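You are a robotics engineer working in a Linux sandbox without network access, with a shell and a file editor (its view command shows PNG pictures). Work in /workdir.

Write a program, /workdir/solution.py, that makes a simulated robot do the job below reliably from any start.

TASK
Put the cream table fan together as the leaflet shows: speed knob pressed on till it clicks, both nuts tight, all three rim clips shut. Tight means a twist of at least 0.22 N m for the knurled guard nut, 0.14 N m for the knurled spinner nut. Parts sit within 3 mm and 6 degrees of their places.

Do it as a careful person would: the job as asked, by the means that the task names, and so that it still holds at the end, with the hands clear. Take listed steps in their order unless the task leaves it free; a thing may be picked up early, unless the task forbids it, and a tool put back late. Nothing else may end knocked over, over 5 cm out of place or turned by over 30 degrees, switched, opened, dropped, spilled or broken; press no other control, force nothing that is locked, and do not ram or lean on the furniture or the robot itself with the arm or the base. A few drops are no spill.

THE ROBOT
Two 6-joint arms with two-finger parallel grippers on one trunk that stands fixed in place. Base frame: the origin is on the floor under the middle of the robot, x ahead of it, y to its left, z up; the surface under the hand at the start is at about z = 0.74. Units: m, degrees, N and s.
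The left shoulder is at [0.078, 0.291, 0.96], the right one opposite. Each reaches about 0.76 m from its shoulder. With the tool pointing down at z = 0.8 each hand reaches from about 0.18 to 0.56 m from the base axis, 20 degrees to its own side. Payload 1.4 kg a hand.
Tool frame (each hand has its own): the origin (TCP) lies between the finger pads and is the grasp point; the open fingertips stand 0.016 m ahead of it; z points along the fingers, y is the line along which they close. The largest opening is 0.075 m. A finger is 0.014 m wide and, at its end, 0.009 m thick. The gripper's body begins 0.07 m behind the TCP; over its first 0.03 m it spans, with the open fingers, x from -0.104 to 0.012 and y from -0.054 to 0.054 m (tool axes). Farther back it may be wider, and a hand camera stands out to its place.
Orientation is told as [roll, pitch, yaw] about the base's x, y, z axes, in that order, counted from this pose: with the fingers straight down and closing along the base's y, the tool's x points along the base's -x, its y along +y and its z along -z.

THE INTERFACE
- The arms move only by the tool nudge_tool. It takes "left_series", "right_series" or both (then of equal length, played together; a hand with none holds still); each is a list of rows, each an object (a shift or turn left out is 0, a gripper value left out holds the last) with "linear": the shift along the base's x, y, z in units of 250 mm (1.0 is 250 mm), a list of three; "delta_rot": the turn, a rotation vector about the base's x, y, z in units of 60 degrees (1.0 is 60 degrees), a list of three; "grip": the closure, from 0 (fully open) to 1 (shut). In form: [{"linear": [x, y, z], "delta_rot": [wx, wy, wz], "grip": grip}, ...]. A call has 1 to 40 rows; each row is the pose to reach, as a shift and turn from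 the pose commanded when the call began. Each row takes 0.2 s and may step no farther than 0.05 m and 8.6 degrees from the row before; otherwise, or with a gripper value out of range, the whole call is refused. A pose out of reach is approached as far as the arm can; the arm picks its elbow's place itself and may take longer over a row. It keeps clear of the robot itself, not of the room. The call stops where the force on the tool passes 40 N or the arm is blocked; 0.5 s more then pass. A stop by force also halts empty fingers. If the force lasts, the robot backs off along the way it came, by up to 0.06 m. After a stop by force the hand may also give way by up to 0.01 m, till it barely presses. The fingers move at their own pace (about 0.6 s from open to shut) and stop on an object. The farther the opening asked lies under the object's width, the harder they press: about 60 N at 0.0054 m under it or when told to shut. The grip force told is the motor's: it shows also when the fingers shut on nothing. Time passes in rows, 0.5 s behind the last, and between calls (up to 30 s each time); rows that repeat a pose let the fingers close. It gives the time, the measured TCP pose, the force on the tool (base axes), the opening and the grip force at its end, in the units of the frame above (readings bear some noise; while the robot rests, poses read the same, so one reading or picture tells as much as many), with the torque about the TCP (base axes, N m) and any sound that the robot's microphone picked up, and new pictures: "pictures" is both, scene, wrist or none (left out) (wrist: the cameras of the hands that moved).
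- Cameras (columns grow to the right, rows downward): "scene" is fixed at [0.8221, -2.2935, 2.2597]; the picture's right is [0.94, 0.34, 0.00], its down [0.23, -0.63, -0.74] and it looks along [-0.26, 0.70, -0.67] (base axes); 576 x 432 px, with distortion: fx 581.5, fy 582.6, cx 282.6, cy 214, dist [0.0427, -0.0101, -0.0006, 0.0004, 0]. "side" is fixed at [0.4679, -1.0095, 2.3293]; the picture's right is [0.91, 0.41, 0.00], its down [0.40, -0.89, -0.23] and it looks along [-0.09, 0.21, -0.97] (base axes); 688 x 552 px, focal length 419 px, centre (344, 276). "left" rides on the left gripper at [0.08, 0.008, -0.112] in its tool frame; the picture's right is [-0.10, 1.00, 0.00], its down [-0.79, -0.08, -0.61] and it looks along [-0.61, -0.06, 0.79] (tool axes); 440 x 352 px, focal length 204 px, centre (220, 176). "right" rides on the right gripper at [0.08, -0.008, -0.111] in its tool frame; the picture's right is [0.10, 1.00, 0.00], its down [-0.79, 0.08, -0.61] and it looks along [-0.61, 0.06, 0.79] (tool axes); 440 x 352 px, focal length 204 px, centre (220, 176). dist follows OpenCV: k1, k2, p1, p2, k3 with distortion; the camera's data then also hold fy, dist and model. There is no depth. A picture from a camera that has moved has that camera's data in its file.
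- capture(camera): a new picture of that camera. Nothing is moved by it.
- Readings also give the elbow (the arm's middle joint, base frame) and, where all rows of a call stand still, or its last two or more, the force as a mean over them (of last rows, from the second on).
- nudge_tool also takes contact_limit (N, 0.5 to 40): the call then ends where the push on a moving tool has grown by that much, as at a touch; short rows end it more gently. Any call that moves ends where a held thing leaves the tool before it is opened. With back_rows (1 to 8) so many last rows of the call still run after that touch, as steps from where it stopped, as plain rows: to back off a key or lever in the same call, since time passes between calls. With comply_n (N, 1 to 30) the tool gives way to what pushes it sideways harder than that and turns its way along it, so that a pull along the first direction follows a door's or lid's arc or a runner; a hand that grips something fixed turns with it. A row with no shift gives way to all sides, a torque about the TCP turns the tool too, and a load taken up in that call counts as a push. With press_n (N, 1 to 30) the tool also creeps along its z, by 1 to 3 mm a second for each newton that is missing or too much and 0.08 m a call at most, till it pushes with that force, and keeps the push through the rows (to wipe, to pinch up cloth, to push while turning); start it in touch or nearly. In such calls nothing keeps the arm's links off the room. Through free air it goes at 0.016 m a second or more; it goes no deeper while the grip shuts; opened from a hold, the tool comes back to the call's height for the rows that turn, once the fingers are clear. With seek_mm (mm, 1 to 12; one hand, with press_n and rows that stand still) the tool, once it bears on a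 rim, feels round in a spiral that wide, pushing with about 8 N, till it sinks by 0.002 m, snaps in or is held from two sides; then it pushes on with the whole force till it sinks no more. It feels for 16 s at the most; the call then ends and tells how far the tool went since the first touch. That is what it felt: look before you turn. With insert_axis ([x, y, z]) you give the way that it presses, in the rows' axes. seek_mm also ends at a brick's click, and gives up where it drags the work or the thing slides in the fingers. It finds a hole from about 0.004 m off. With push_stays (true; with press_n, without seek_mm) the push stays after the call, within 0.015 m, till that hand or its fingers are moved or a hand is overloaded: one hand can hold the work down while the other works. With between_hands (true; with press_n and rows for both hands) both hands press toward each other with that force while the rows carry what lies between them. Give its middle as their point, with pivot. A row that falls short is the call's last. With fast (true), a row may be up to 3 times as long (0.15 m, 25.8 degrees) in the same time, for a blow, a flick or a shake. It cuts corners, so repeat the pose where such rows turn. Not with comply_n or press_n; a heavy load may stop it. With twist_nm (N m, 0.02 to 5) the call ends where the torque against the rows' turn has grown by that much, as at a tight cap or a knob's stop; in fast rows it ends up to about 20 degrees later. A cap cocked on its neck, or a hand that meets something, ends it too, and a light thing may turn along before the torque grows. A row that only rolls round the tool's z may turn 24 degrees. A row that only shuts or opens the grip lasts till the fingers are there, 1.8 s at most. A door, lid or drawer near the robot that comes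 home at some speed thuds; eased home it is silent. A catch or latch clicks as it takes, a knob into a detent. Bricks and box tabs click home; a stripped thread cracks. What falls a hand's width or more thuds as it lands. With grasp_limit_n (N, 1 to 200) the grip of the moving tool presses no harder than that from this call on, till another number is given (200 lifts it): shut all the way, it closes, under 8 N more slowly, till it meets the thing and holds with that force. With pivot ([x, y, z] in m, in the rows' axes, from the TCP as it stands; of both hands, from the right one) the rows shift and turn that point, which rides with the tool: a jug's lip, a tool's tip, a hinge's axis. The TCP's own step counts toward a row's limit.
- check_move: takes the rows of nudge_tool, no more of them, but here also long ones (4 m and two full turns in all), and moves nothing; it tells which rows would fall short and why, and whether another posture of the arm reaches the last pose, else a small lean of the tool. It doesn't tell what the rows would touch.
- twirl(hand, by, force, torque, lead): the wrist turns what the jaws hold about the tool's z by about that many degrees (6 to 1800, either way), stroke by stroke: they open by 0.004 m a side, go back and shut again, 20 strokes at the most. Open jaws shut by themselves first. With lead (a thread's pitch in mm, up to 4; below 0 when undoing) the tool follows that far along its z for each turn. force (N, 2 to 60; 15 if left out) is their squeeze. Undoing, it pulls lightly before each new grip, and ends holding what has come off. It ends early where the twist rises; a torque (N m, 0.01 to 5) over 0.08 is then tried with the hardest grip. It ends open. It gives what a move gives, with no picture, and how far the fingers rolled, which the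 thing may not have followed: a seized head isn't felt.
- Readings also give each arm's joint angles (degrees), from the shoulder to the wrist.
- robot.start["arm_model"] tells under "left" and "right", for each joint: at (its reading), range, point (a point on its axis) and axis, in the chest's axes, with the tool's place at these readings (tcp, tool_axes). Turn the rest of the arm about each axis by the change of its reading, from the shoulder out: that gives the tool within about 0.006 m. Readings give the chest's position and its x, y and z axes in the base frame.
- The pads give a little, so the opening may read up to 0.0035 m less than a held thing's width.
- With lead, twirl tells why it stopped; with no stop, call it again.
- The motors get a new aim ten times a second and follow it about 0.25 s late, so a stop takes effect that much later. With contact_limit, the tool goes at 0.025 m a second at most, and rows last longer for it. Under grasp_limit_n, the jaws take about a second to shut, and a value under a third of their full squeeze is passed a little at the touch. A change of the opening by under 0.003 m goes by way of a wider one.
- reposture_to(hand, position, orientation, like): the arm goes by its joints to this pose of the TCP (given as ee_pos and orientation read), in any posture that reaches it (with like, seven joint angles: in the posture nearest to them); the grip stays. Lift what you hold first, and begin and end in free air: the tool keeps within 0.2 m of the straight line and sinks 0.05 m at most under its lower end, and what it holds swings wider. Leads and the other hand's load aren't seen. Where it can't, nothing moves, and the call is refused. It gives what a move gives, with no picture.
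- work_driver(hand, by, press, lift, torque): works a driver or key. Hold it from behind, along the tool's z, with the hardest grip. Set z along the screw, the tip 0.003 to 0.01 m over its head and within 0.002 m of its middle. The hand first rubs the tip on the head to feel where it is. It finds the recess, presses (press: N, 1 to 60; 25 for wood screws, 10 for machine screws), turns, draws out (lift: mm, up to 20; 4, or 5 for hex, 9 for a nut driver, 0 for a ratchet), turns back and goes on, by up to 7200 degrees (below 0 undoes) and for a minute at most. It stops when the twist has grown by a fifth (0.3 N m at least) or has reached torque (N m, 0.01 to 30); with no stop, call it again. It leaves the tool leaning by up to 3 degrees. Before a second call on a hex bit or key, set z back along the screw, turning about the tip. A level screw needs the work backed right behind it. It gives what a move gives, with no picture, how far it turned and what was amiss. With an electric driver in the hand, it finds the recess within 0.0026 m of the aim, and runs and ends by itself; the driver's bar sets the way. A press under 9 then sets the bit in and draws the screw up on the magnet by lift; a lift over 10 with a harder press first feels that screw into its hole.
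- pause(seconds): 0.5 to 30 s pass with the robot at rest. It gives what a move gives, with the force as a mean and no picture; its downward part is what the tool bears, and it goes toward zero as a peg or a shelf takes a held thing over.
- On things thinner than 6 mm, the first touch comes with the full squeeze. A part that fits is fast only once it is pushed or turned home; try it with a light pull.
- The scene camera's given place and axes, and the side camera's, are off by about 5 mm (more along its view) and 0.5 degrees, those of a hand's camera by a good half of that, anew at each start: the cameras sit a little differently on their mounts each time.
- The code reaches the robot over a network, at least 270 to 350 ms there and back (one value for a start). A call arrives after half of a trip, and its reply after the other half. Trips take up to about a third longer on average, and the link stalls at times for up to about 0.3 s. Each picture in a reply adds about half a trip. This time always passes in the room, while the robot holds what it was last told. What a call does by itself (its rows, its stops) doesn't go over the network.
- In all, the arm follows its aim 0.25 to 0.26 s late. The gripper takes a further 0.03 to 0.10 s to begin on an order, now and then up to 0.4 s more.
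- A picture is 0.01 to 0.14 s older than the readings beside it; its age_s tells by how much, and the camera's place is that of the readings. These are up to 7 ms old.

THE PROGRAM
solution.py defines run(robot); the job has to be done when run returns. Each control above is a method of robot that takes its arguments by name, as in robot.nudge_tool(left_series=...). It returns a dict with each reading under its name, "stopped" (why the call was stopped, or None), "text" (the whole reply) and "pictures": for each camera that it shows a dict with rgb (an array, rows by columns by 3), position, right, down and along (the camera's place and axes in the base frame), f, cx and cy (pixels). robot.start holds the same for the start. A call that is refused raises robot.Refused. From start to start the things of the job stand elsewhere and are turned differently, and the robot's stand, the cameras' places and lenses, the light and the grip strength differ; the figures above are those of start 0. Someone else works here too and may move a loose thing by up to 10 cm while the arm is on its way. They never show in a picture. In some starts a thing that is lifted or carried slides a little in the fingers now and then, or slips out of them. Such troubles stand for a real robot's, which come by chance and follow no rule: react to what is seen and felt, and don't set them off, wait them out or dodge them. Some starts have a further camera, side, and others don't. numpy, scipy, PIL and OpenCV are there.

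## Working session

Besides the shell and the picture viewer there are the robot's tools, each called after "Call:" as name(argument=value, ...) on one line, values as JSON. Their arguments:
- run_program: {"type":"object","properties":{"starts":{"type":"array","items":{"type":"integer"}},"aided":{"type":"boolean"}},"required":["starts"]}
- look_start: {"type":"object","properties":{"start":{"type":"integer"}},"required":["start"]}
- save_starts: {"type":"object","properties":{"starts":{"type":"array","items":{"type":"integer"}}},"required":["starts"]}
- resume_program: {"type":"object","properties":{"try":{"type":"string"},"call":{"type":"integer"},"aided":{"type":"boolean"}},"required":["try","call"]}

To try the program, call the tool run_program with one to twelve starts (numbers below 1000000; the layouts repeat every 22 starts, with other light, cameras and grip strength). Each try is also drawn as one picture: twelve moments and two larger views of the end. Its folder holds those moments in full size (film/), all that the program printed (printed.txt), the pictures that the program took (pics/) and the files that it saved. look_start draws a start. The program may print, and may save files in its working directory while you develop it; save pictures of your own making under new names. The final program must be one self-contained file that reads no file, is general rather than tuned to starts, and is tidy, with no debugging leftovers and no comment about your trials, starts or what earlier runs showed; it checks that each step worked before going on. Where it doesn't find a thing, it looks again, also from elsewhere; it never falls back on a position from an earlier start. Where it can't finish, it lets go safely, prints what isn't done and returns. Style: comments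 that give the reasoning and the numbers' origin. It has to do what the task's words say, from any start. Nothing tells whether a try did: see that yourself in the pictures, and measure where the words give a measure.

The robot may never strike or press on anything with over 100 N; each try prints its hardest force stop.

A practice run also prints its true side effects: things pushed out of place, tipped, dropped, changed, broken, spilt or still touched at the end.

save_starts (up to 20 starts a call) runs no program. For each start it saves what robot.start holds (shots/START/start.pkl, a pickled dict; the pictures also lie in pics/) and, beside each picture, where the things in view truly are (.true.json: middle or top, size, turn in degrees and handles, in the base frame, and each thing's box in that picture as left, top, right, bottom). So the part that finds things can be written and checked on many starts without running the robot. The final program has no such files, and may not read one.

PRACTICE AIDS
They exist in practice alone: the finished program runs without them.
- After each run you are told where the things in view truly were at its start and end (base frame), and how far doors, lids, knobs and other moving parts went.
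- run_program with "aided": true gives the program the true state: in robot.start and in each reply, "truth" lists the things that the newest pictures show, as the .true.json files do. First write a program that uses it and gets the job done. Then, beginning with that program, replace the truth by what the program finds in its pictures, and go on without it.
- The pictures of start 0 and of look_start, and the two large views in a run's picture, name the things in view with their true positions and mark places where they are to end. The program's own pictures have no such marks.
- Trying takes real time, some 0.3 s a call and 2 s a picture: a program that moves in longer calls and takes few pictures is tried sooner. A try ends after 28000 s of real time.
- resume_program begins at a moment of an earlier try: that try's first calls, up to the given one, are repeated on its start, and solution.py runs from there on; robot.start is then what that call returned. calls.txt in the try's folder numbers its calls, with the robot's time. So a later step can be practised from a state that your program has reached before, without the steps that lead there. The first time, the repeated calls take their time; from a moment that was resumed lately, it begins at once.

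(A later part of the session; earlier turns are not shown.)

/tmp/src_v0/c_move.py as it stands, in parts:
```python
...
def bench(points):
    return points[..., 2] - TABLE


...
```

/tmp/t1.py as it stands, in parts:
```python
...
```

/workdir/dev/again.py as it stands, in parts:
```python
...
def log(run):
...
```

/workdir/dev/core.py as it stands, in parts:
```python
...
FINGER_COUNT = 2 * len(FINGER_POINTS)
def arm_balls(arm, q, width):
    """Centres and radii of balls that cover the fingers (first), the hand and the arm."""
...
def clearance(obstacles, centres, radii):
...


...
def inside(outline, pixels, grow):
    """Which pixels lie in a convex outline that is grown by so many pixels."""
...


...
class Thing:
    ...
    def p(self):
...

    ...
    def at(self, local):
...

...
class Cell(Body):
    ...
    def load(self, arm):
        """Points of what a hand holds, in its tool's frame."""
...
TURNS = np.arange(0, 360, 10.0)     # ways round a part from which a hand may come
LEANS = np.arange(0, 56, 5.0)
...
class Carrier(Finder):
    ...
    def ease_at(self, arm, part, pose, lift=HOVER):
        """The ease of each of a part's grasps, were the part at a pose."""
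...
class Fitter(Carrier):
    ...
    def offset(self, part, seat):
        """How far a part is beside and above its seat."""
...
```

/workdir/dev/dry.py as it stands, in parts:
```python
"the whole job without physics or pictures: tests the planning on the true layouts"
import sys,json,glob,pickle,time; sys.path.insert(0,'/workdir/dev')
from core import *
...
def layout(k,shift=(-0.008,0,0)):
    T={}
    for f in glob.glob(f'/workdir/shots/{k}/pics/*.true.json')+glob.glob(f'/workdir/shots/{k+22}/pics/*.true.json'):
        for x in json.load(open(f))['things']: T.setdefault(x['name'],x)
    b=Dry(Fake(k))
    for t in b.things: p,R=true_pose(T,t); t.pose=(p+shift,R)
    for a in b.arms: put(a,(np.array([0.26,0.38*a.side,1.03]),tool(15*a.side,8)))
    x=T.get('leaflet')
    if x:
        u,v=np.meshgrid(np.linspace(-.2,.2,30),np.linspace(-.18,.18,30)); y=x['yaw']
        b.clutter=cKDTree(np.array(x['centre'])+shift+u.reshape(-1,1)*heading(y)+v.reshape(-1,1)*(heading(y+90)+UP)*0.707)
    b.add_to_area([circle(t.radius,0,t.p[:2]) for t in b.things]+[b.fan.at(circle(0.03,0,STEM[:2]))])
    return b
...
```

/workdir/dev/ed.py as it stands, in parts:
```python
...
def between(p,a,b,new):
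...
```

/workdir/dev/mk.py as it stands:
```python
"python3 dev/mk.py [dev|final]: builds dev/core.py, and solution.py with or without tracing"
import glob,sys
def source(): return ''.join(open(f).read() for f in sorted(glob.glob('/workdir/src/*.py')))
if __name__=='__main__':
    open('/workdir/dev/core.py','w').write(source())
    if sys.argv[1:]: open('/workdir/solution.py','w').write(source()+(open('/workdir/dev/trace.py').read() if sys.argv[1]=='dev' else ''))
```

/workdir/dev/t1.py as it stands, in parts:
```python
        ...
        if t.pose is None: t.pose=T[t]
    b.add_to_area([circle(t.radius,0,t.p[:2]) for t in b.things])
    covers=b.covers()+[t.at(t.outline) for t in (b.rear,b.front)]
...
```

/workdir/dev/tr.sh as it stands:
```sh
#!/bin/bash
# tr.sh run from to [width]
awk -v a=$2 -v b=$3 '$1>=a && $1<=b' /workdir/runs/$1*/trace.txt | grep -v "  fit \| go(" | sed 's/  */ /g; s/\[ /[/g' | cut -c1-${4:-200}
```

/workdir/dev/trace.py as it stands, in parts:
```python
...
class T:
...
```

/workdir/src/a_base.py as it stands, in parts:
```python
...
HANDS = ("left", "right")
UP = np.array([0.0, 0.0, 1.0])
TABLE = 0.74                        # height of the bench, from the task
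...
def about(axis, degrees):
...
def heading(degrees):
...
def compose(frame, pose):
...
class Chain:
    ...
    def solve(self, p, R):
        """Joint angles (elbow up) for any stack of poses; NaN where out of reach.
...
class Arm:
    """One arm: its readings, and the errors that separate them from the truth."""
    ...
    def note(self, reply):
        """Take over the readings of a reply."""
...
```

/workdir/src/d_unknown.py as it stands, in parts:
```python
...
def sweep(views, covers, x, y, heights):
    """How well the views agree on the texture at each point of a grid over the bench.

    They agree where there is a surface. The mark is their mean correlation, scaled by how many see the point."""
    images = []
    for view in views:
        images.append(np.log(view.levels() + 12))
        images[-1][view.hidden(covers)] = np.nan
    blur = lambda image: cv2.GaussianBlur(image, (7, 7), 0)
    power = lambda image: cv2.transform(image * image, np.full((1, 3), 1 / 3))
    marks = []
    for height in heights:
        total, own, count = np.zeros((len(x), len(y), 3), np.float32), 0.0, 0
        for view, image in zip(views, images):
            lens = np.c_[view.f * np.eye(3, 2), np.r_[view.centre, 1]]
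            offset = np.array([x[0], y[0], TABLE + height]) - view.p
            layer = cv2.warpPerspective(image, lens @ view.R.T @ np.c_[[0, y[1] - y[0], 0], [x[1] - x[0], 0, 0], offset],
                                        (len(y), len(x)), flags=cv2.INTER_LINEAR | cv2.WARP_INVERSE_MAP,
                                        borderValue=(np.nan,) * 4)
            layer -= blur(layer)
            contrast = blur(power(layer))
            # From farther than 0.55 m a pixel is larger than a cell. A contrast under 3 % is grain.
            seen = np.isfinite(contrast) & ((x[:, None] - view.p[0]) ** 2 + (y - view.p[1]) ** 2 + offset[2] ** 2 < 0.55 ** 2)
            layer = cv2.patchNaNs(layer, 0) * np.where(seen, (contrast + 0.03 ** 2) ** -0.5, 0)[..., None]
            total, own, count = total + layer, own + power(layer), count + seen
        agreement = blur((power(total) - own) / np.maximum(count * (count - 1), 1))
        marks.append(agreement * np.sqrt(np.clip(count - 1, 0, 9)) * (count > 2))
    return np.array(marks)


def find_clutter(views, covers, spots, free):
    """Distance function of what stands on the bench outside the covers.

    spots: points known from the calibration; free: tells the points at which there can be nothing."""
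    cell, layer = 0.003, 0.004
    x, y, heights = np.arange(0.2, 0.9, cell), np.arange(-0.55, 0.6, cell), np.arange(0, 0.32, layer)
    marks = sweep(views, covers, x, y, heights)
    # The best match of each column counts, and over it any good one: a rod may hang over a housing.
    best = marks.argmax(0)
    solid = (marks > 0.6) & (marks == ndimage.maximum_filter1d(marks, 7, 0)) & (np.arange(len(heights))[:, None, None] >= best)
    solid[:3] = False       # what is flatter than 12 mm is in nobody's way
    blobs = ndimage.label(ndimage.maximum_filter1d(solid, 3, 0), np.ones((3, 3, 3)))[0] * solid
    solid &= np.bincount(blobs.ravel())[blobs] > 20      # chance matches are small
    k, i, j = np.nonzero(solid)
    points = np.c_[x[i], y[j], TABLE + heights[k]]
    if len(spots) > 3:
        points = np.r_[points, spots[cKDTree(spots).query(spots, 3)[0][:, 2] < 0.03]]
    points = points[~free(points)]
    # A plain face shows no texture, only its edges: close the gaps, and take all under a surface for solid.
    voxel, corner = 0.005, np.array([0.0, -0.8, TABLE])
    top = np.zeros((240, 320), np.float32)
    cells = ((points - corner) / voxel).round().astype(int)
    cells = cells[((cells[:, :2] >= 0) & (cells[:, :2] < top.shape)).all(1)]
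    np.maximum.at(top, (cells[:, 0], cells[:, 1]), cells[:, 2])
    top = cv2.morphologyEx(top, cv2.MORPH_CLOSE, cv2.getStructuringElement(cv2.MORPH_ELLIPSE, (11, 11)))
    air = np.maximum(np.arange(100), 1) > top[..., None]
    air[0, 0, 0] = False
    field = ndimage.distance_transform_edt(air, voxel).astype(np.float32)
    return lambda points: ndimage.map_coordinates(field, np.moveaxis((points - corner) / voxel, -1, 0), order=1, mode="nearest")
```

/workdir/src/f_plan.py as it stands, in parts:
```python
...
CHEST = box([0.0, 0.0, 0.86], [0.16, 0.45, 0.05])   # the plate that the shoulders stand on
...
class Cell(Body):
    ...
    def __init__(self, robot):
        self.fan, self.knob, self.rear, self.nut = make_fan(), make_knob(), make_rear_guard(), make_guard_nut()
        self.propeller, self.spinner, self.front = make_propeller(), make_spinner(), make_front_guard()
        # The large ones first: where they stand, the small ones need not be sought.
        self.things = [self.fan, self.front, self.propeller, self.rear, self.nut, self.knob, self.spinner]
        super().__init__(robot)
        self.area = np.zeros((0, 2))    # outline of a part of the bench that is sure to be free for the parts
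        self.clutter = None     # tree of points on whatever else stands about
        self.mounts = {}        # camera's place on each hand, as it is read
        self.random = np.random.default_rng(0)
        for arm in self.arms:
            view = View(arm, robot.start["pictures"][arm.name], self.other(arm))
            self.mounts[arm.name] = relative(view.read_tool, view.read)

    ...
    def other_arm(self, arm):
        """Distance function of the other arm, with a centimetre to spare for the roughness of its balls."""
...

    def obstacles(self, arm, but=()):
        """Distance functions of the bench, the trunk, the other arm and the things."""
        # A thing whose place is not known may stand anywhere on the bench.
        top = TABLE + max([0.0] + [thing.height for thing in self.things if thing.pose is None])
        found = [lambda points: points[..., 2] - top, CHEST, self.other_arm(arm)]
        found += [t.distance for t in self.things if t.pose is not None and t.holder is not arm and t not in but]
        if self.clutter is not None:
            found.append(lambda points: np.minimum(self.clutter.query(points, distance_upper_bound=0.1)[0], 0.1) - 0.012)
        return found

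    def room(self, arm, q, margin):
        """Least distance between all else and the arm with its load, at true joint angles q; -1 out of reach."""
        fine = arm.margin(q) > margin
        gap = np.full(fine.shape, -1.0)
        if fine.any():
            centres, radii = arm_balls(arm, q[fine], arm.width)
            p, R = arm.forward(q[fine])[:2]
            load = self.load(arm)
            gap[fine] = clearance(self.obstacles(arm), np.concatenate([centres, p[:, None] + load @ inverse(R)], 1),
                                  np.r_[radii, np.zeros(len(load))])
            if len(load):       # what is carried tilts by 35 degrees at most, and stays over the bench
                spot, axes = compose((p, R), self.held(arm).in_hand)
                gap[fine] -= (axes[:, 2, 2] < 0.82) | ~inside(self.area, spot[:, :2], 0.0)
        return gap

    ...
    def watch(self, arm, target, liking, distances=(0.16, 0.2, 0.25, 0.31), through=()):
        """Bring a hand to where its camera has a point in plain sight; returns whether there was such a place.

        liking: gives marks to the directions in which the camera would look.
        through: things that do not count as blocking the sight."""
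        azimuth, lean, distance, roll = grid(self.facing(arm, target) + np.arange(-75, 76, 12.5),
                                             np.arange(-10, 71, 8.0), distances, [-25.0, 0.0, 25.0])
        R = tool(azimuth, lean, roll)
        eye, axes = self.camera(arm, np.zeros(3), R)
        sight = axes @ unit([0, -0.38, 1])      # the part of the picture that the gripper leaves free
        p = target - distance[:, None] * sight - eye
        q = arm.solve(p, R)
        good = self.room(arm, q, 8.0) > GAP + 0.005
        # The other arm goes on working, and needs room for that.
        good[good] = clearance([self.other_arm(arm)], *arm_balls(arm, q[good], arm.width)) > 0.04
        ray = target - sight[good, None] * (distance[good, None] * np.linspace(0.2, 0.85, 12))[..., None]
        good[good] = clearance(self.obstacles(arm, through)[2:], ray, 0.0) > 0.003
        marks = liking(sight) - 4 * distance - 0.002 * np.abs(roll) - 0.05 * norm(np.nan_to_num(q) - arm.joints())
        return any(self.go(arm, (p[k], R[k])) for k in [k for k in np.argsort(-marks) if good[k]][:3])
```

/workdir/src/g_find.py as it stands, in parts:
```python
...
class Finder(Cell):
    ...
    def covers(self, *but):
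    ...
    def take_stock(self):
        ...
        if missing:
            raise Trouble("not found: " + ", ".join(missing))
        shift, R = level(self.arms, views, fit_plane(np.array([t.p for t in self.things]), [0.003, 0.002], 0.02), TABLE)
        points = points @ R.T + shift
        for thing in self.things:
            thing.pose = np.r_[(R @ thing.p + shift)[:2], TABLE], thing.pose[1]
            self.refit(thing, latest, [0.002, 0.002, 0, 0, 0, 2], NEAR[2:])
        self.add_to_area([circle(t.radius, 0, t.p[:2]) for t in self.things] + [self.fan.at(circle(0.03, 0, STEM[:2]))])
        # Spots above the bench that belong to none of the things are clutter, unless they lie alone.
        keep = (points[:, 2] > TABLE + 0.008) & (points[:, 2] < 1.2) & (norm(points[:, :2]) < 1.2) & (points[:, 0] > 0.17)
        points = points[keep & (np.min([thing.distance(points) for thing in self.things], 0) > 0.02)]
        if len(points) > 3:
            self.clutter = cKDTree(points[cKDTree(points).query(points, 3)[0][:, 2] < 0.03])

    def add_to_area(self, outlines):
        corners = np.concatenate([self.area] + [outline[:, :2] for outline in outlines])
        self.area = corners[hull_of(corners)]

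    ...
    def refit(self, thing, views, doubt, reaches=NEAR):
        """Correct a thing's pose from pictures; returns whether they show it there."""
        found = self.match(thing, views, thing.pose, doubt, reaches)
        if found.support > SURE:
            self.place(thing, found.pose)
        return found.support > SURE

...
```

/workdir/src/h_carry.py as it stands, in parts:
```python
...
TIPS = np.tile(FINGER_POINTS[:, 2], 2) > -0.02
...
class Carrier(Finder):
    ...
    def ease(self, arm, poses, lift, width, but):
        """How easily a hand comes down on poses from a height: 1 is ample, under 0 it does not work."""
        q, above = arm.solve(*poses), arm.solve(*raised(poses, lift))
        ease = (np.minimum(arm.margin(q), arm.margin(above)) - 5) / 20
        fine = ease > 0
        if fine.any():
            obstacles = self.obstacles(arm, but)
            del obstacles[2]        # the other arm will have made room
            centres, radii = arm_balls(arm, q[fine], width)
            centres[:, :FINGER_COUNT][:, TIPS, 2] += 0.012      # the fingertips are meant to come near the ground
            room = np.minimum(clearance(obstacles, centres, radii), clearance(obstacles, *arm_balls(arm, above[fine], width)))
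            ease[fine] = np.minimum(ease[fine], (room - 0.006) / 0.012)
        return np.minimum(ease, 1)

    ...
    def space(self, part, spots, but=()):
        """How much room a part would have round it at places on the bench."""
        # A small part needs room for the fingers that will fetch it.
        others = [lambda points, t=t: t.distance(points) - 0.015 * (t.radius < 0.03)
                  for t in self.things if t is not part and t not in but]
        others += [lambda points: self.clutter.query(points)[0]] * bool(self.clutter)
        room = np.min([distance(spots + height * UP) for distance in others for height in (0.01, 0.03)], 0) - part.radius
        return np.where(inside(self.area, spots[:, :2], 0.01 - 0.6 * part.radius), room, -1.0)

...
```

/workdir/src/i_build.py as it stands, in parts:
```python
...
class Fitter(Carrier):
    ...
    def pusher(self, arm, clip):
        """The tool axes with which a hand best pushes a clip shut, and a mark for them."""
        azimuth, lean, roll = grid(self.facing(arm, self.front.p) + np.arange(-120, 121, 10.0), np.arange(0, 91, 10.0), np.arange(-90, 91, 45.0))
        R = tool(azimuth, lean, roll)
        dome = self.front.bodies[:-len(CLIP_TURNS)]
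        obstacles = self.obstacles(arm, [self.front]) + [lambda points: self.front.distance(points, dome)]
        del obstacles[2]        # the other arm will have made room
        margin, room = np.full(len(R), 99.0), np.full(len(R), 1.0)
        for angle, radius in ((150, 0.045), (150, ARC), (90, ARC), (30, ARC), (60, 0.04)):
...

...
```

View /workdir/pics/a.png

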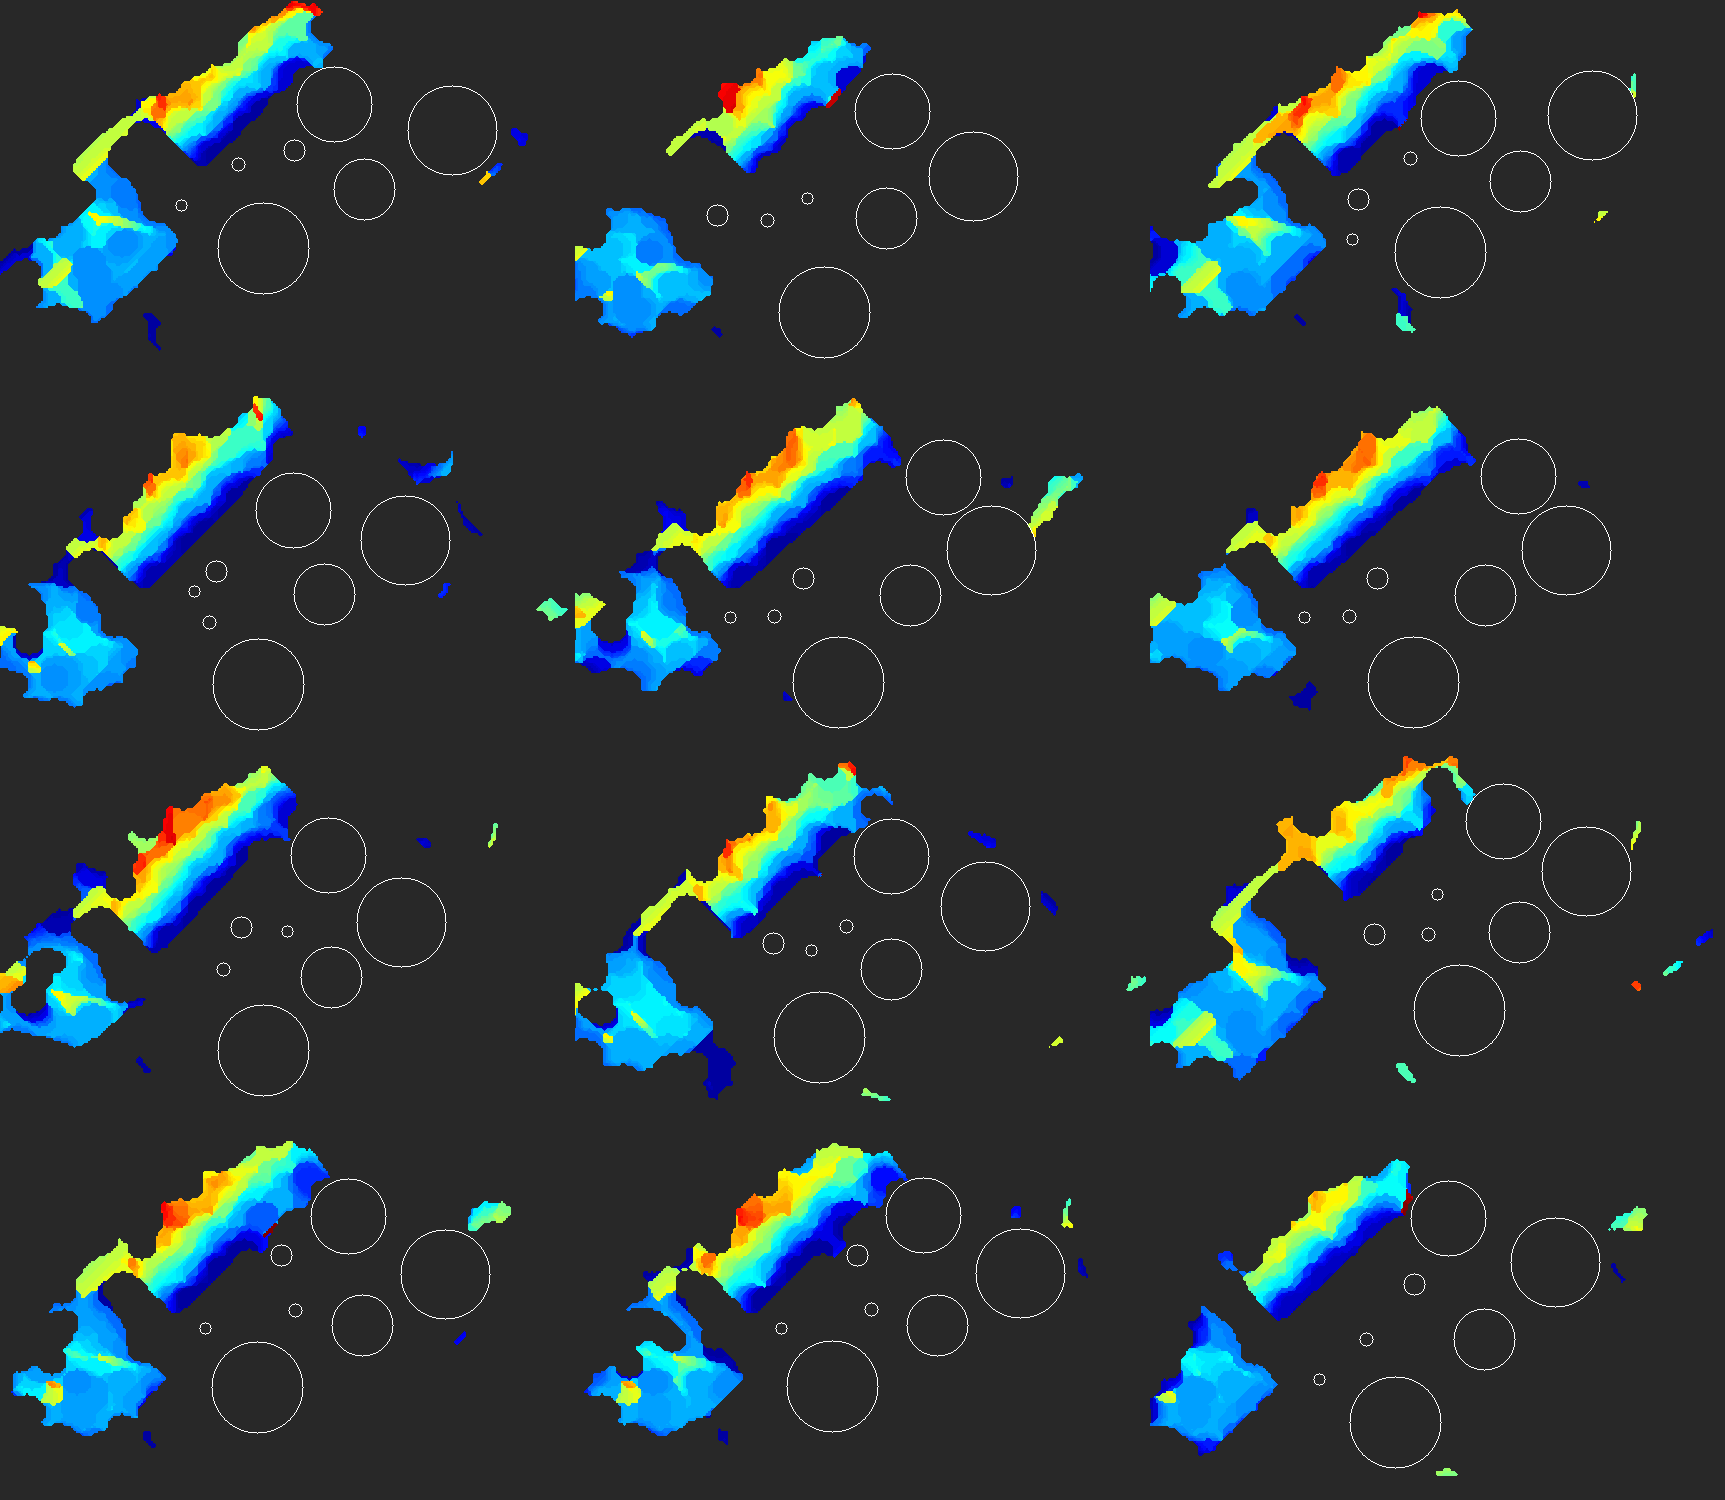

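```bash
cd /workdir; export OMP_NUM_THREADS=1 OPENBLAS_NUM_THREADS=1; python3 - <<'E'
import sys; sys.path.insert(0,'dev'); from ed import *
between('d_unknown.py','            # From farther than 0.55','            layer = cv2.patchNaNs','''            # From farther than 0.55 m a pixel is larger than a cell. A contrast under 3 % is grain.
            distance = np.sqrt((x[:, None] - view.p[0]) ** 2 + (y - view.p[1]) ** 2 + offset[2] ** 2)
            seen = np.isfinite(contrast) & (distance > 0.17) & (distance < 0.55)
''')
between('d_unknown.py','    blobs = ndimage.label(',None,'''    k, i, j = np.nonzero(without_specks(ndimage.maximum_filter1d(solid, 3, 0), 70) & solid)
    voxel, corner = 0.005, np.array([0.0, -0.8, TABLE])

    def relief(points):
        """The height (voxels) of the highest point over each place of the bench."""
        top = np.zeros((240, 320), np.float32)
        cells = ((points[~free(points)] - corner) / voxel).round().astype(int)
        cells = cells[((cells[:, :2] >= 0) & (cells[:, :2] < top.shape)).all(1)]
        np.maximum.at(top, (cells[:, 0], cells[:, 1]), cells[:, 2])
        return top

    # A plain face shows only its edges: close gaps of up to 5 cm, and take all under a surface for solid.
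    closed = lambda top: cv2.morphologyEx(top, cv2.MORPH_CLOSE, cv2.getStructuringElement(cv2.MORPH_ELLIPSE, (11, 11)))
    top = closed(relief(np.c_[x[i], y[j], TABLE + heights[k]]))
    top *= without_specks(top > 0, 160)     # a straight edge matches at any height, which leaves small islands
    if len(spots) > 3:
        top = closed(np.maximum(top, relief(spots[cKDTree(spots).query(spots, 3)[0][:, 2] < 0.03])))
    air = np.maximum(np.arange(100), 1) > top[..., None]
    air[0, 0, 0] = False
    field = ndimage.distance_transform_edt(air, voxel).astype(np.float32)
    return lambda points: ndimage.map_coordinates(field, np.moveaxis((points - corner) / voxel, -1, 0), order=1, mode="nearest")
''')
sub('d_unknown.py','def find_clutter(','''def without_specks(mask, least):
    """A mask without its connected pieces of fewer than so many cells."""
    pieces = ndimage.label(mask, np.ones((3,) * mask.ndim))[0]
    return mask & (np.bincount(pieces.ravel())[pieces] >= least)


def find_clutter(''')
sub('d_unknown.py','''    # The best match of each column counts''','''    # Chance agreement stays under 0.6. The best match of each column counts''')
sub('f_plan.py','self.clutter = None     # tree of points on whatever else stands about','self.clutter = None     # distance function of whatever else stands about')
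between('f_plan.py','        if self.clutter is not None:','        return found','''        if self.clutter:
            found.append(self.clutter)
''')
sub('h_carry.py','[lambda points: self.clutter.query(points)[0]] * bool(self.clutter)','[self.clutter]')
between('g_find.py','        # Spots above the bench that belong','    def add_to_area','''        self.map_clutter(latest, points)

    def map_clutter(self, views, spots):
        """Find what else stands about. The parts have the bench between them to themselves."""
        def free(points):
            near = np.min([thing.distance(points) for thing in self.things], 0) < 0.015
            return near | inside(self.area, points[:, :2], 0.0)

        spots = spots[(spots[:, 2] > TABLE + 0.012) & (spots[:, 2] < 1.2) & (spots[:, 0] > 0.17)]
        guards = [guard.at(guard.outline) for guard in (self.rear, self.front)]
        self.clutter = find_clutter(views, self.covers() + guards, spots, free)

''')
E
sed -i 's/^    covers=b.covers.*//; s/^    f=find_clutter.*/    b.map_clutter(V,b.clutter.data.astype(float) if b.clutter else np.zeros((0,3))); f=b.clutter; pickle.dump(({t.name:t.pose for t in b.things},[c.cell_contents for c in f.__closure__]),open("state\/cl_%d.pkl"%(int(run.split("start")[1])%22),"wb"))/' dev/t1.py; python3 dev/mk.py; cd dev; (python3 t1.py 0 & python3 t1.py 1; wait); python3 -c "
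import cv2,numpy as np
cv2.imwrite('/workdir/pics/a.png',cv2.resize(np.vstack([cv2.imread('/workdir/pics/%s.png'%c) for c in 'ab']),None,fx=.7,fy=.7,interpolation=cv2.INTER_AREA))"; ls -la state | head -20
```

```text
total 300248
drwxr-xr-x 2 agent agent     4096 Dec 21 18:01 .
drwxr-xr-x 7 agent agent     4096 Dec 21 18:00 ..
-rw-r--r-- 1 agent agent 30721510 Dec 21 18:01 cl_10.pkl
-rw-r--r-- 1 agent agent 30721510 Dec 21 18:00 cl_13.pkl
-rw-r--r-- 1 agent agent 30721510 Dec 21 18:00 cl_14.pkl
-rw-r--r-- 1 agent agent 30721510 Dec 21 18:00 cl_15.pkl
-rw-r--r-- 1 agent agent 30721510 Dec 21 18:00 cl_16.pkl
-rw-r--r-- 1 agent agent 30721510 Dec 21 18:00 cl_17.pkl
-rw-r--r-- 1 agent agent 30721510 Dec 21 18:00 cl_18.pkl
-rw-r--r-- 1 agent agent 30721510 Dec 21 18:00 cl_19.pkl
-rw-r--r-- 1 agent agent 30721510 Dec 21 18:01 cl_20.pkl
-rw-r--r-- 1 agent agent 30721510 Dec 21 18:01 cl_21.pkl
-rw-r--r-- 1 agent agent    18175 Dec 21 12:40 f1.pkl
-rw-r--r-- 1 agent agent    17643 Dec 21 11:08 k1.pkl
-rw-r--r-- 1 agent agent    17625 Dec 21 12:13 n1.pkl
-rw-r--r-- 1 agent agent    17827 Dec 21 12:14 p1.pkl
-rw-r--r-- 1 agent agent    17663 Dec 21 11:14 r0.pkl
-rw-r--r-- 1 agent agent    17839 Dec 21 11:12 r1.pkl
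-rw-r--r-- 1 agent agent    17817 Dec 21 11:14 r2.pkl
```

View /workdir/pics/a.png

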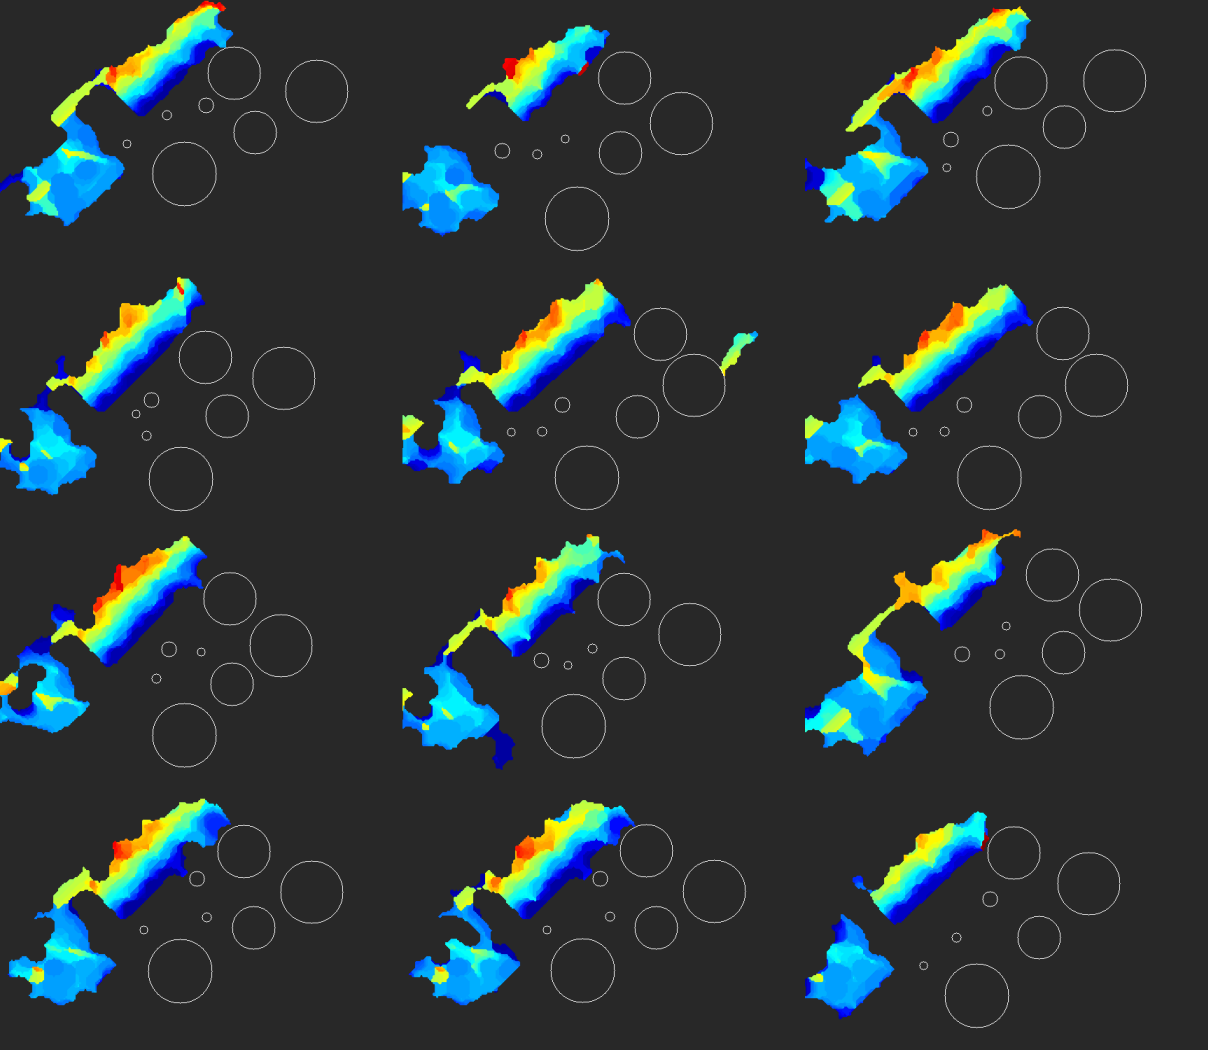

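```bash
cd /workdir; export OMP_NUM_THREADS=1 OPENBLAS_NUM_THREADS=1; python3 - <<'E'
import sys; sys.path.insert(0,'dev'); from ed import *
sub('d_unknown.py','np.arange(0, 0.32, layer)','np.arange(0, 0.27, layer)')
sub('d_unknown.py','top > 0, 160)','top > 0, 300)')
between('d_unknown.py','    air = np.maximum(',None,'''    air = np.maximum(np.arange(100), 1) > top[..., None]
    air[0, 0, 0] = False
    # Wires and rods are only seen in part, so the higher up, the wider the berth.
    field = ndimage.distance_transform_edt(air, voxel) - np.minimum(0.15 * voxel * np.arange(100), 0.018)
    field = field.astype(np.float32)
    return lambda points: ndimage.map_coordinates(field, np.moveaxis((points - corner) / voxel, -1, 0), order=1, mode="nearest")
''')
E
python3 dev/mk.py; cd dev; python3 - <<'E'
s=open('dry.py').read()
a=s.index("    x=T.get('leaflet')"); b=s.index("    b.add_to_area")
s=s[:a]+'''    f=f'/workdir/dev/state/cl_{k%22}.pkl'
    if os.path.exists(f):
        P,(corner,field,voxel)=pickle.load(open(f,'rb'))
        for t in b.things: t.pose=(np.r_[P[t.name][0][:2],TABLE],P[t.name][1])
        b.clutter=lambda points: ndimage.map_coordinates(field, np.moveaxis((points - corner) / voxel, -1, 0), order=1, mode="nearest")
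    else:
        x=T['leaflet']; u,v=np.meshgrid(np.linspace(-.2,.2,30),np.linspace(-.18,.18,30)); y=x['yaw']
        tree=cKDTree(np.array(x['centre'])+shift+u.reshape(-1,1)*heading(y)+v.reshape(-1,1)*(heading(y+90)+UP)*0.707)
        b.clutter=lambda p:np.minimum(tree.query(p,distance_upper_bound=0.1)[0],0.1)-0.012
'''+s[b:]
s=s.replace('import sys,json','import os,sys,json')
open('dry.py','w').write(s)
E
(python3 t1.py 0 & python3 t1.py 1; wait) >/dev/null; (python3 dry.py 10 13 14 15 16 & python3 dry.py 17 18 19 20 21; wait)
```

```text
10  spe:l1.5/40 press:l20 rea:r2.2/0 s100 gua:l1.4/40 DRAG:l69@165,dn-14,m2.0 pro:l1.7/45 s100 spi:r1.8/35 fro:r2.1/30 cl4.1 cr4.1 cr2.9 | 247 calls 70 pics 32s
13  !!! no hand can carry the speed knob to the fan | 0 calls 0 pics 0s
17  spe:r1.5/35 press:r10 rea:r2.2/0 s100 gua:l1.6/0> gua:r1.6/30 s100 spi:r1.8/40> pro:l1.3/50> pro:r1.3/40 s100 spi:r1.8/35 fro:r2.1/35 cl4.1 cr4.0 cl3.5 | 276 calls 77 pics 38s
14  spe:l1.8/40 press:r15 rea:r2.2/0 s100 gua:l1.5/35 DRAG:l30@-150,dn-12,m2.1 pro:r1.9/40 s100 spi:r1.8/35 fro:r2.1/30 cl4.1 cr4.1 cl3.8 | 245 calls 70 pics 44s
18  spe:r1.8/40 press:r9 s100 spi:r1.7/25> DRAG:r210@135,dn10,m1.8 rea:r2.2/0 s100 gua:r1.6/45> gua:r1.6/30 pro:r1.9/40 s100 spi:r1.5/45 fro:r2.1/35 cr4.1 cr3.9 cl3.7 | 272 calls 76 pics 44s
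15  spe:r1.8/35 press:r15 rea:r2.2/0 s100 gua:l1.6/30 DRAG:r49@-105,dn10,m2.1 pro:r2.1/40 s100 spi:l1.8/35 fro:l2.1/35 cl4.1 cr4.1 cl3.9 | 244 calls 70 pics 36s
19  spe:l1.8/40 press:r15 rea:r2.2/0 s100 gua:l1.5/35 pro:l1.7/40 s100 spi:r1.8/30 fro:r2.1/35 cl4.1 cr4.1 cl3.6 | 236 calls 68 pics 33s
20  spe:l1.7/40> spe:r1.7/40 press:r9 s100 rea:r1.5/25 s100 !!! no hand can carry the guard nut to the fan | 66 calls 23 pics 15s
21  !!! no hand can carry the speed knob to the fan | 0 calls 0 pics 0s
16  spe:r1.8/35 press:r15 s100 spi:l1.7/20> rea:r2.2/0 s100 gua:l1.5/35 DRAG:r69@-105,dn10,m2.1 pro:r2.1/40 s100 spi:l1.7/40 fro:r2.1/30 cl4.1 cr4.1 cl3.9 | 268 calls 73 pics 42s
```

```bash
cd /workdir/dev; export OMP_NUM_THREADS=1 OPENBLAS_NUM_THREADS=1; cat > t6.py <<'E'
from dry import *
for k,name in ((13,'knob'),(21,'knob'),(20,'nut'),(10,'knob')):
    b=layout(k); t=getattr(b,name); h=b.holds[t]; c=b.clutter; print(k,t.p,'clutter at part',c(t.p[None]+0.01*UP))
    for a in b.arms:
        b.clutter=None; e=b.ease_at(a,t,t.pose); b.clutter=c
        if e.max()<=0: print(a.name,'none'); continue
        q=a.solve(*compose(t.pose,(h.p,h.R))); ok=e>0
        cs,r=arm_balls(a,q[ok],h.opening); d=c(cs)-r
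        fing=d[:,:FINGER_COUNT].min(1); rest=d[:,FINGER_COUNT:].min(1); rows,ways=np.nonzero(ok)
        for i in np.argsort(-np.minimum(fing,rest))[:6]: print('  ',a.name,'lean',LEANS[rows[i]],'az',TURNS[ways[i]],'e%.2f'%e[ok][i],'finger %.0f rest %.0f'%(fing[i]*1000,rest[i]*1000),'at',cs[i,d[i].argmin()])
E
python3 t6.py
```

```text
13 [0.489 0.237 0.74 ] clutter at part [0.049]
   left lean 10.0 az 340.0 e0.75 finger 7 rest 4 at [0.389 0.28  0.863]
   left lean 5.0 az 350.0 e0.75 finger 6 rest 3 at [0.57  0.236 0.845]
   left lean 10.0 az 350.0 e0.75 finger 3 rest 5 at [0.479 0.303 0.81 ]
   left lean 5.0 az 0.0 e0.75 finger 2 rest 6 at [0.473 0.3   0.811]
   left lean 10.0 az 330.0 e0.75 finger 6 rest -0 at [0.398 0.297 0.863]
   left lean 10.0 az 0.0 e0.75 finger -1 rest 4 at [0.468 0.3   0.81 ]
right none
21 [0.415 0.29  0.74 ] clutter at part [0.052]
   left lean 45.0 az 90.0 e0.02 finger 5 rest 25 at [0.36  0.294 0.829]
   left lean 50.0 az 80.0 e0.44 finger 4 rest 24 at [0.36  0.297 0.829]
   left lean 40.0 az 90.0 e0.23 finger -1 rest 19 at [0.36  0.302 0.828]
   left lean 45.0 az 80.0 e0.66 finger -1 rest 19 at [0.361 0.304 0.829]
   left lean 45.0 az 70.0 e0.39 finger -3 rest 14 at [0.361 0.304 0.819]
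   left lean 40.0 az 80.0 e0.75 finger -4 rest 15 at [0.363 0.311 0.828]
   right lean 50.0 az 40.0 e0.00 finger -12 rest -7 at [0.342 0.312 0.823]
20 [0.64  0.036 0.74 ] clutter at part [0.027]
   left lean 50.0 az 20.0 e0.53 finger 1 rest 49 at [0.631 0.078 0.765]
   left lean 45.0 az 300.0 e0.75 finger -4 rest 8 at [0.662 0.065 0.771]
   left lean 40.0 az 310.0 e0.60 finger -4 rest 18 at [0.659 0.067 0.772]
   left lean 45.0 az 310.0 e0.75 finger -4 rest 17 at [0.657 0.068 0.771]
   left lean 50.0 az 300.0 e0.53 finger -4 rest -2 at [0.661 0.067 0.77 ]
   left lean 50.0 az 310.0 e0.53 finger -4 rest 18 at [0.656 0.07  0.77 ]
   right lean 45.0 az 30.0 e0.20 finger 7 rest 50 at [0.625 0.077 0.764]
   right lean 50.0 az 20.0 e0.53 finger 1 rest 49 at [0.631 0.078 0.765]
   right lean 45.0 az 20.0 e0.46 finger -1 rest 46 at [0.631 0.079 0.774]
   right lean 50.0 az 10.0 e0.53 finger -5 rest 44 at [0.636 0.08  0.775]
   right lean 50.0 az 0.0 e0.36 finger -5 rest 38 at [0.644 0.08  0.775]
10 [0.39  0.261 0.74 ] clutter at part [0.083]
   left lean 35.0 az 90.0 e0.10 finger 45 rest 51 at [0.365 0.301 0.856]
   left lean 35.0 az 80.0 e0.41 finger 41 rest 50 at [0.372 0.304 0.856]
   left lean 30.0 az 90.0 e0.29 finger 36 rest 41 at [0.365 0.31  0.852]
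   left lean 0.0 az 320.0 e0.75 finger 35 rest 40 at [0.422 0.318 0.825]
   left lean 0.0 az 310.0 e0.75 finger 45 rest 35 at [0.339 0.333 0.879]
   left lean 0.0 az 240.0 e0.35 finger 45 rest 33 at [0.428 0.341 0.879]
   right lean 50.0 az 20.0 e0.31 finger 24 rest 43 at [0.368 0.312 0.829]
```

```bash
cd /workdir; export OMP_NUM_THREADS=1 OPENBLAS_NUM_THREADS=1; python3 - <<'E'
import sys; sys.path.insert(0,'dev'); from ed import *
sub('d_unknown.py','''    # Wires and rods are only seen in part, so the higher up, the wider the berth.
    field = ndimage.distance_transform_edt(air, voxel) - np.minimum(0.15 * voxel * np.arange(100), 0.018)
    field = field.astype(np.float32)
''','''    field = ndimage.distance_transform_edt(air, voxel).astype(np.float32)
''')
between('f_plan.py','    def obstacles(self','    def room(','''    def known_obstacles(self, arm, but=()):
        """Distance functions of the bench, the trunk and the things."""
        # A thing whose place is not known may stand anywhere on the bench.
        top = TABLE + max([0.0] + [thing.height for thing in self.things if thing.pose is None])
        things = [t.distance for t in self.things if t.pose is not None and t.holder is not arm and t not in but]
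        return [lambda points: points[..., 2] - top, CHEST] + things

    def obstacles(self, arm, but=()):
        return self.known_obstacles(arm, but) + [self.other_arm(arm), self.clutter]

''')
sub('f_plan.py','self.clutter = None     # distance function of whatever else stands about','self.clutter = lambda points: np.ones(points.shape[:-1])    # distance to whatever else stands about')
between('h_carry.py','            obstacles = self.obstacles(arm, but)','        return np.minimum(ease, 1)','''            centres, radii = arm_balls(arm, np.array([q[fine], above[fine]]), width)
            centres[0, :, :FINGER_COUNT][:, TIPS, 2] += 0.012   # the fingertips are meant to come near the ground
            room = clearance(self.known_obstacles(arm, but), centres, radii).min(0)
            # The clutter's map is a few mm too fat, but lacks thin wires: a near pass will do, a wide one is better.
            berth = clearance([self.clutter], centres, radii).min(0)
            ease[fine] = np.min([ease[fine], (room - 0.006) / 0.012, (berth - 0.002) / 0.04], 0)
''')
between('i_build.py','        obstacles = self.obstacles(arm, [self.front])','        margin, room = np.full','''        obstacles = self.known_obstacles(arm, [self.front]) + [self.clutter, lambda points: self.front.distance(points, dome)]
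''')
sub('f_plan.py','''        # The other arm goes on working, and needs room for that.
        good[good] = clearance([self.other_arm(arm)], *arm_balls(arm, q[good], arm.width)) > 0.04
''','''        # The other arm goes on working, and needs room for that.
        good[good] = clearance([self.other_arm(arm), self.clutter], *arm_balls(arm, q[good], arm.width)) > 0.04
''')
E
python3 dev/mk.py; cd dev; (python3 t1.py 0 & python3 t1.py 1; wait) >/dev/null; (python3 dry.py 13 21 & python3 dry.py 20 17; wait); cd ..; grep -n "!!\|XX" runs/030_start76/trace.txt | cut -c1-260 | head -20; grep -n "!!\|XX" runs/030_start77/trace.txt | cut -c1-200 | head
```

```text
20  spe:l1.7/40> spe:r1.7/40 press:r9 s100 gua:r1.5/45> rea:r1.5/25 s100 gua:r1.5/35 DRAG:r130@-105,dn9,m2.1 pro:r2.1/40 s100 spi:l1.6/40> spi:r1.5/25 fro:r2.1/30 cl4.1 cr4.0 cl3.8 | 295 calls 79 pics 57s
13  spe:l1.6/15> spe:r1.7/35 press:r10 rea:r2.2/0 s100 gua:r1.5/35> gua:r1.6/25 DRAG:l50@120,dn16,m1.2 s100 spi:r1.8/45> DRAG:l110@135,dn-17,m1.6 pro:r1.8/40 s100 spi:r1.8/40 fro:r2.1/35 cl4.1 cr3.8 cl3.8 | 298 calls 81 pics 58s
17  spe:r1.5/35 press:r10 rea:r2.2/0 s100 gua:r1.6/45> gua:r1.6/30 s100 spi:r1.8/40> pro:l1.4/50> pro:r1.4/35 s100 spi:r1.8/35 fro:r2.1/35 cl4.1 cr4.0 cl3.5 | 276 calls 77 pics 31s
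21  spe:l1.2/45 press:l19 rea:r2.2/0 s100 gua:r1.5/35 pro:r1.7/45 s100 spi:r1.8/35 fro:r2.1/30 cl4.1 cr4.1 cr3.0 | 233 calls 68 pics 44s
87:  68   156       !! right None | right hand out of reach, approached as far as the arm can: row 16 (row 16: the arm would meet the other arm; short by 0.007 m and 2.0 degrees) F [0.7, 2.4, 0.1] T [-0.04, 0.03, -0.05]
97:  71   159       !! left None | left hand out of reach, approached as far as the arm can: row 2 (row 2: the arm would meet the other arm; short by 0.005 m and 0.0 degrees) F [-1.4, 0.7, -0.3] T [0.0, -0.04, 0.04]
98:  72   160       !! left None | left hand out of reach, approached as far as the arm can: row 2 (row 2: the arm would meet the other arm; short by 0.005 m and 0.0 degrees) F [-2.4, 1.3, -0.2] T [-0.01, -0.01, -0.05]
99:  73   161       !! left None | left hand out of reach, approached as far as the arm can: row 2 (row 2: the arm would meet the other arm; short by 0.004 m and 0.0 degrees) F [-1.8, 0.3, 0.4] T [0.0, -0.05, 0.02]
101:  74   163       !! left None | left hand out of reach, approached as far as the arm can: row 4 (row 4: the arm would meet the other arm; short by 0.007 m and 0.0 degrees) F [-0.5, 1.1, 0.6] T [-0.02, 0.0, 0.01]
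139:  96   213         !! left None | left hand out of reach, approached as far as the arm can: row 6 (row 6: the arm would meet the other arm; short by 0.003 m and 0.0 degrees) F [-0.3, 0.4, 0.5] T [-0.02, 0.01, -0.01]
179: 121   274         !! left None | left hand out of reach, approached as far as the arm can: row 6 (row 6: the arm would meet the other arm; short by 0.003 m and 0.0 degrees) F [-5.0, 2.6, -0.5] T [0.03, -0.04, 0.01]
219: 146   334         !! left None | left hand out of reach, approached as far as the arm can: row 6 (row 6: the arm would meet the other arm; short by 0.004 m and 0.0 degrees) F [-1.6, 0.7, -0.3] T [0.0, 0.01, 0.02]
257: 169   389   XX put_on the speed knob does not go on
258: 169   389 XX fit_knob the speed knob does not go on
276: 182   421         XX confirm the speed knob is not where it was
277: 182   421       XX pick the speed knob is not where it was
278: 182   421     XX fetch the speed knob is not where it was
279: 182   421   XX put_on the speed knob is not where it was
280: 182   421 XX fit_knob the speed knob is not where it was
309: 204   481       XX pick the fingers do not get round the speed knob
310: 204   481     XX fetch the fingers do not get round the speed knob
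311: 204   481   XX put_on the fingers do not get round the speed knob
312: 204   481 XX fit_knob the fingers do not get round the speed knob
342: 227   551         XX pick the fingers do not get round the speed knob
121:  87   203   XX touch the left hand finds no free way to [0.26 0.38 1.03]
122:  87   203 XX fit_knob the left hand finds no free way to [0.26 0.38 1.03]
125:  88   203 XX clear_hands the left hand finds no free way to [0.26 0.38 1.03]
128:  89   203 XX clear_hands the left hand finds no free way to [0.26 0.38 1.03]
131:  90   203 XX clear_hands the left hand finds no free way to [0.26 0.38 1.03]
134:  91   203 XX clear_hands the left hand finds no free way to [0.26 0.38 1.03]
137:  92   203 XX clear_hands the left hand finds no free way to [0.26 0.38 1.03]
140:  93   203 XX clear_hands the left hand finds no free way to [0.26 0.38 1.03]
143:  94   203 XX clear_hands the left hand finds no free way to [0.26 0.38 1.03]
```

```bash
cd /workdir/dev; export OMP_NUM_THREADS=1 OPENBLAS_NUM_THREADS=1; cat > t7.py <<'E'
from st import *
names=['f']*FINGER_COUNT+['body']*16+['motor']*3+['cam']*2+['stalk']*3+['wrist']+['fore%d'%i for i in range(6)]
for run in sorted(os.path.basename(f) for f in glob.glob('/workdir/runs/030*')+glob.glob('/workdir/runs/028*')):
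    try: L=log(run)
    except Exception: continue
    A=[Arm(L[0][2],n) for n in HANDS]; least=(9,)
    for n,(name,kw,r) in enumerate(L):
        if 'left_ee_pos' not in r: continue
        for a in A: a.note(r)
        (c0,r0),(c1,r1)=[arm_balls(a,a.q,a.width) for a in A]
        d=cdist(c0,c1)-r0[:,None]-r1; i,j=np.unravel_index(d.argmin(),d.shape)
        hit='other arm' in r['text']
        if hit: print(run,n,'HIT %.3f'%d.min(),names[i],names[j])
        elif d.min()<least[0]: least=(round(d.min(),3),n,names[i],names[j])
    print(run,'least without',least)
E
python3 t7.py | head -40; cd ..; dev/tr.sh 030_start77 70 90 170
```

```text
028_start22 least without (np.float64(0.046), 74, 'f', 'body')
028_start24 least without (np.float64(0.034), 771, 'f', 'f')
028_start25 least without (np.float64(0.047), 366, 'body', 'fore1')
028_start31 least without (np.float64(0.055), 490, 'f', 'body')
030_start66 least without (np.float64(0.034), 464, 'f', 'f')
030_start69 least without (np.float64(0.056), 124, 'f', 'f')
030_start70 least without (np.float64(0.037), 80, 'f', 'f')
030_start71 least without (np.float64(0.04), 122, 'f', 'body')
030_start73 least without (np.float64(0.046), 83, 'f', 'f')
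030_start75 least without (np.float64(0.054), 155, 'f', 'fore1')
030_start76 68 HIT 0.040 fore2 f
030_start76 71 HIT 0.042 fore2 f
030_start76 72 HIT 0.042 fore2 f
030_start76 73 HIT 0.042 fore2 f
030_start76 74 HIT 0.041 fore2 f
030_start76 96 HIT 0.041 fore2 f
030_start76 121 HIT 0.040 fore2 f
030_start76 146 HIT 0.038 fore2 f
030_start76 least without (np.float64(0.038), 147, 'fore2', 'f')
030_start77 least without (np.float64(0.043), 84, 'f', 'f')
030_start79 least without (np.float64(0.116), 104, 'f', 'wrist')
030_start84 least without (np.float64(0.044), 272, 'f', 'fore1')
030_start86 least without (np.float64(0.232), 149, 'f', 'f')
030_start87 least without (np.float64(0.042), 149, 'f', 'wrist')
 71 176 watch(left,[0.412 -0.139 0.777],f) -> True 
 73 176 track_fan((v,v)) -> None [475.4 -66.9 741.5] y-41.9 t0.0 err[-1.4 -0.5 1.5] y0.4 tt0 
 73 176 track_load(right,(v,v)) -> None [413.3 -141.8 797. ] y37.8 t0.1 err[-1.1 -1.2 1. ] tt1 | on fan [3.8 -97.2 55.5] true [3.8 -96.9 56. ] y-66 
 74 180 settle(right,[0.41 -0.145 0.816],.) -> 0.001384 
 75 182 align(right,([0. -0.098 0.024],.),0.013,True)
 77 182 track_fan((v,v)) -> None [475.1 -67.1 741.7] y-41.6 t0.0 err[-1.6 -0.8 1.7] y0.6 tt0 
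 77 182 track_load(right,(v,v)) -> None [409.8 -139. 778. ] y38.2 t0.0 err[-0.7 -0.4 1. ] tt1 | on fan [-1. -97.1 36.3] true [-0.5 -98. 37. ] y-66 
 80 194 settle(right,[0.41 -0.145 0.799],.) -> 0.001092 
 80 194 = -> True 
 80 194 lower(right,([0. -0.098 0.024],.),0.009)
 82 198 = -> -5.439e-05 
 83 199 lean_on(right) -> {} p[409.8 -145.3 786. ] F[1.1, -0.7, 1.1] 
 84 201 grip(right,0.0506) -> {} w50.4 F0.1 
 87 203 track_fan((v,v)) -> None [475.9 -66.8 741.3] y-41.9 t0.0 err[-0.9 -0.5 1.3] y0.3 tt0 
 87 203 refit(speed knob,(v,v),(0.001,0.001,0.002,2,2,3),(6,4,3,2,1.5)) -> True [410.7 -139.5 765.7] y37.9 t0.9 err[-0.8 0.1 0.7] tt0 | on fan [-0. -97.6 24.3] true [0.9 
 87 203 seated(speed knob,[0. -0.098 0.024],(v,v),0.003) -> True 
 87 203 touch(right,.,speed knob,[0. 0. 0.018],0.001,f)
 87 203 XX touch the left hand finds no free way to [0.26 0.38 1.03]
 87 203 XX fit_knob the left hand finds no free way to [0.26 0.38 1.03]
 88 203 clear_hands()
 88 203 XX clear_hands the left hand finds no free way to [0.26 0.38 1.03]
 89 203 clear_hands()
 89 203 XX clear_hands the left hand finds no free way to [0.26 0.38 1.03]
 90 203 clear_hands()
 90 203 XX clear_hands the left hand finds no free way to [0.26 0.38 1.03]
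```

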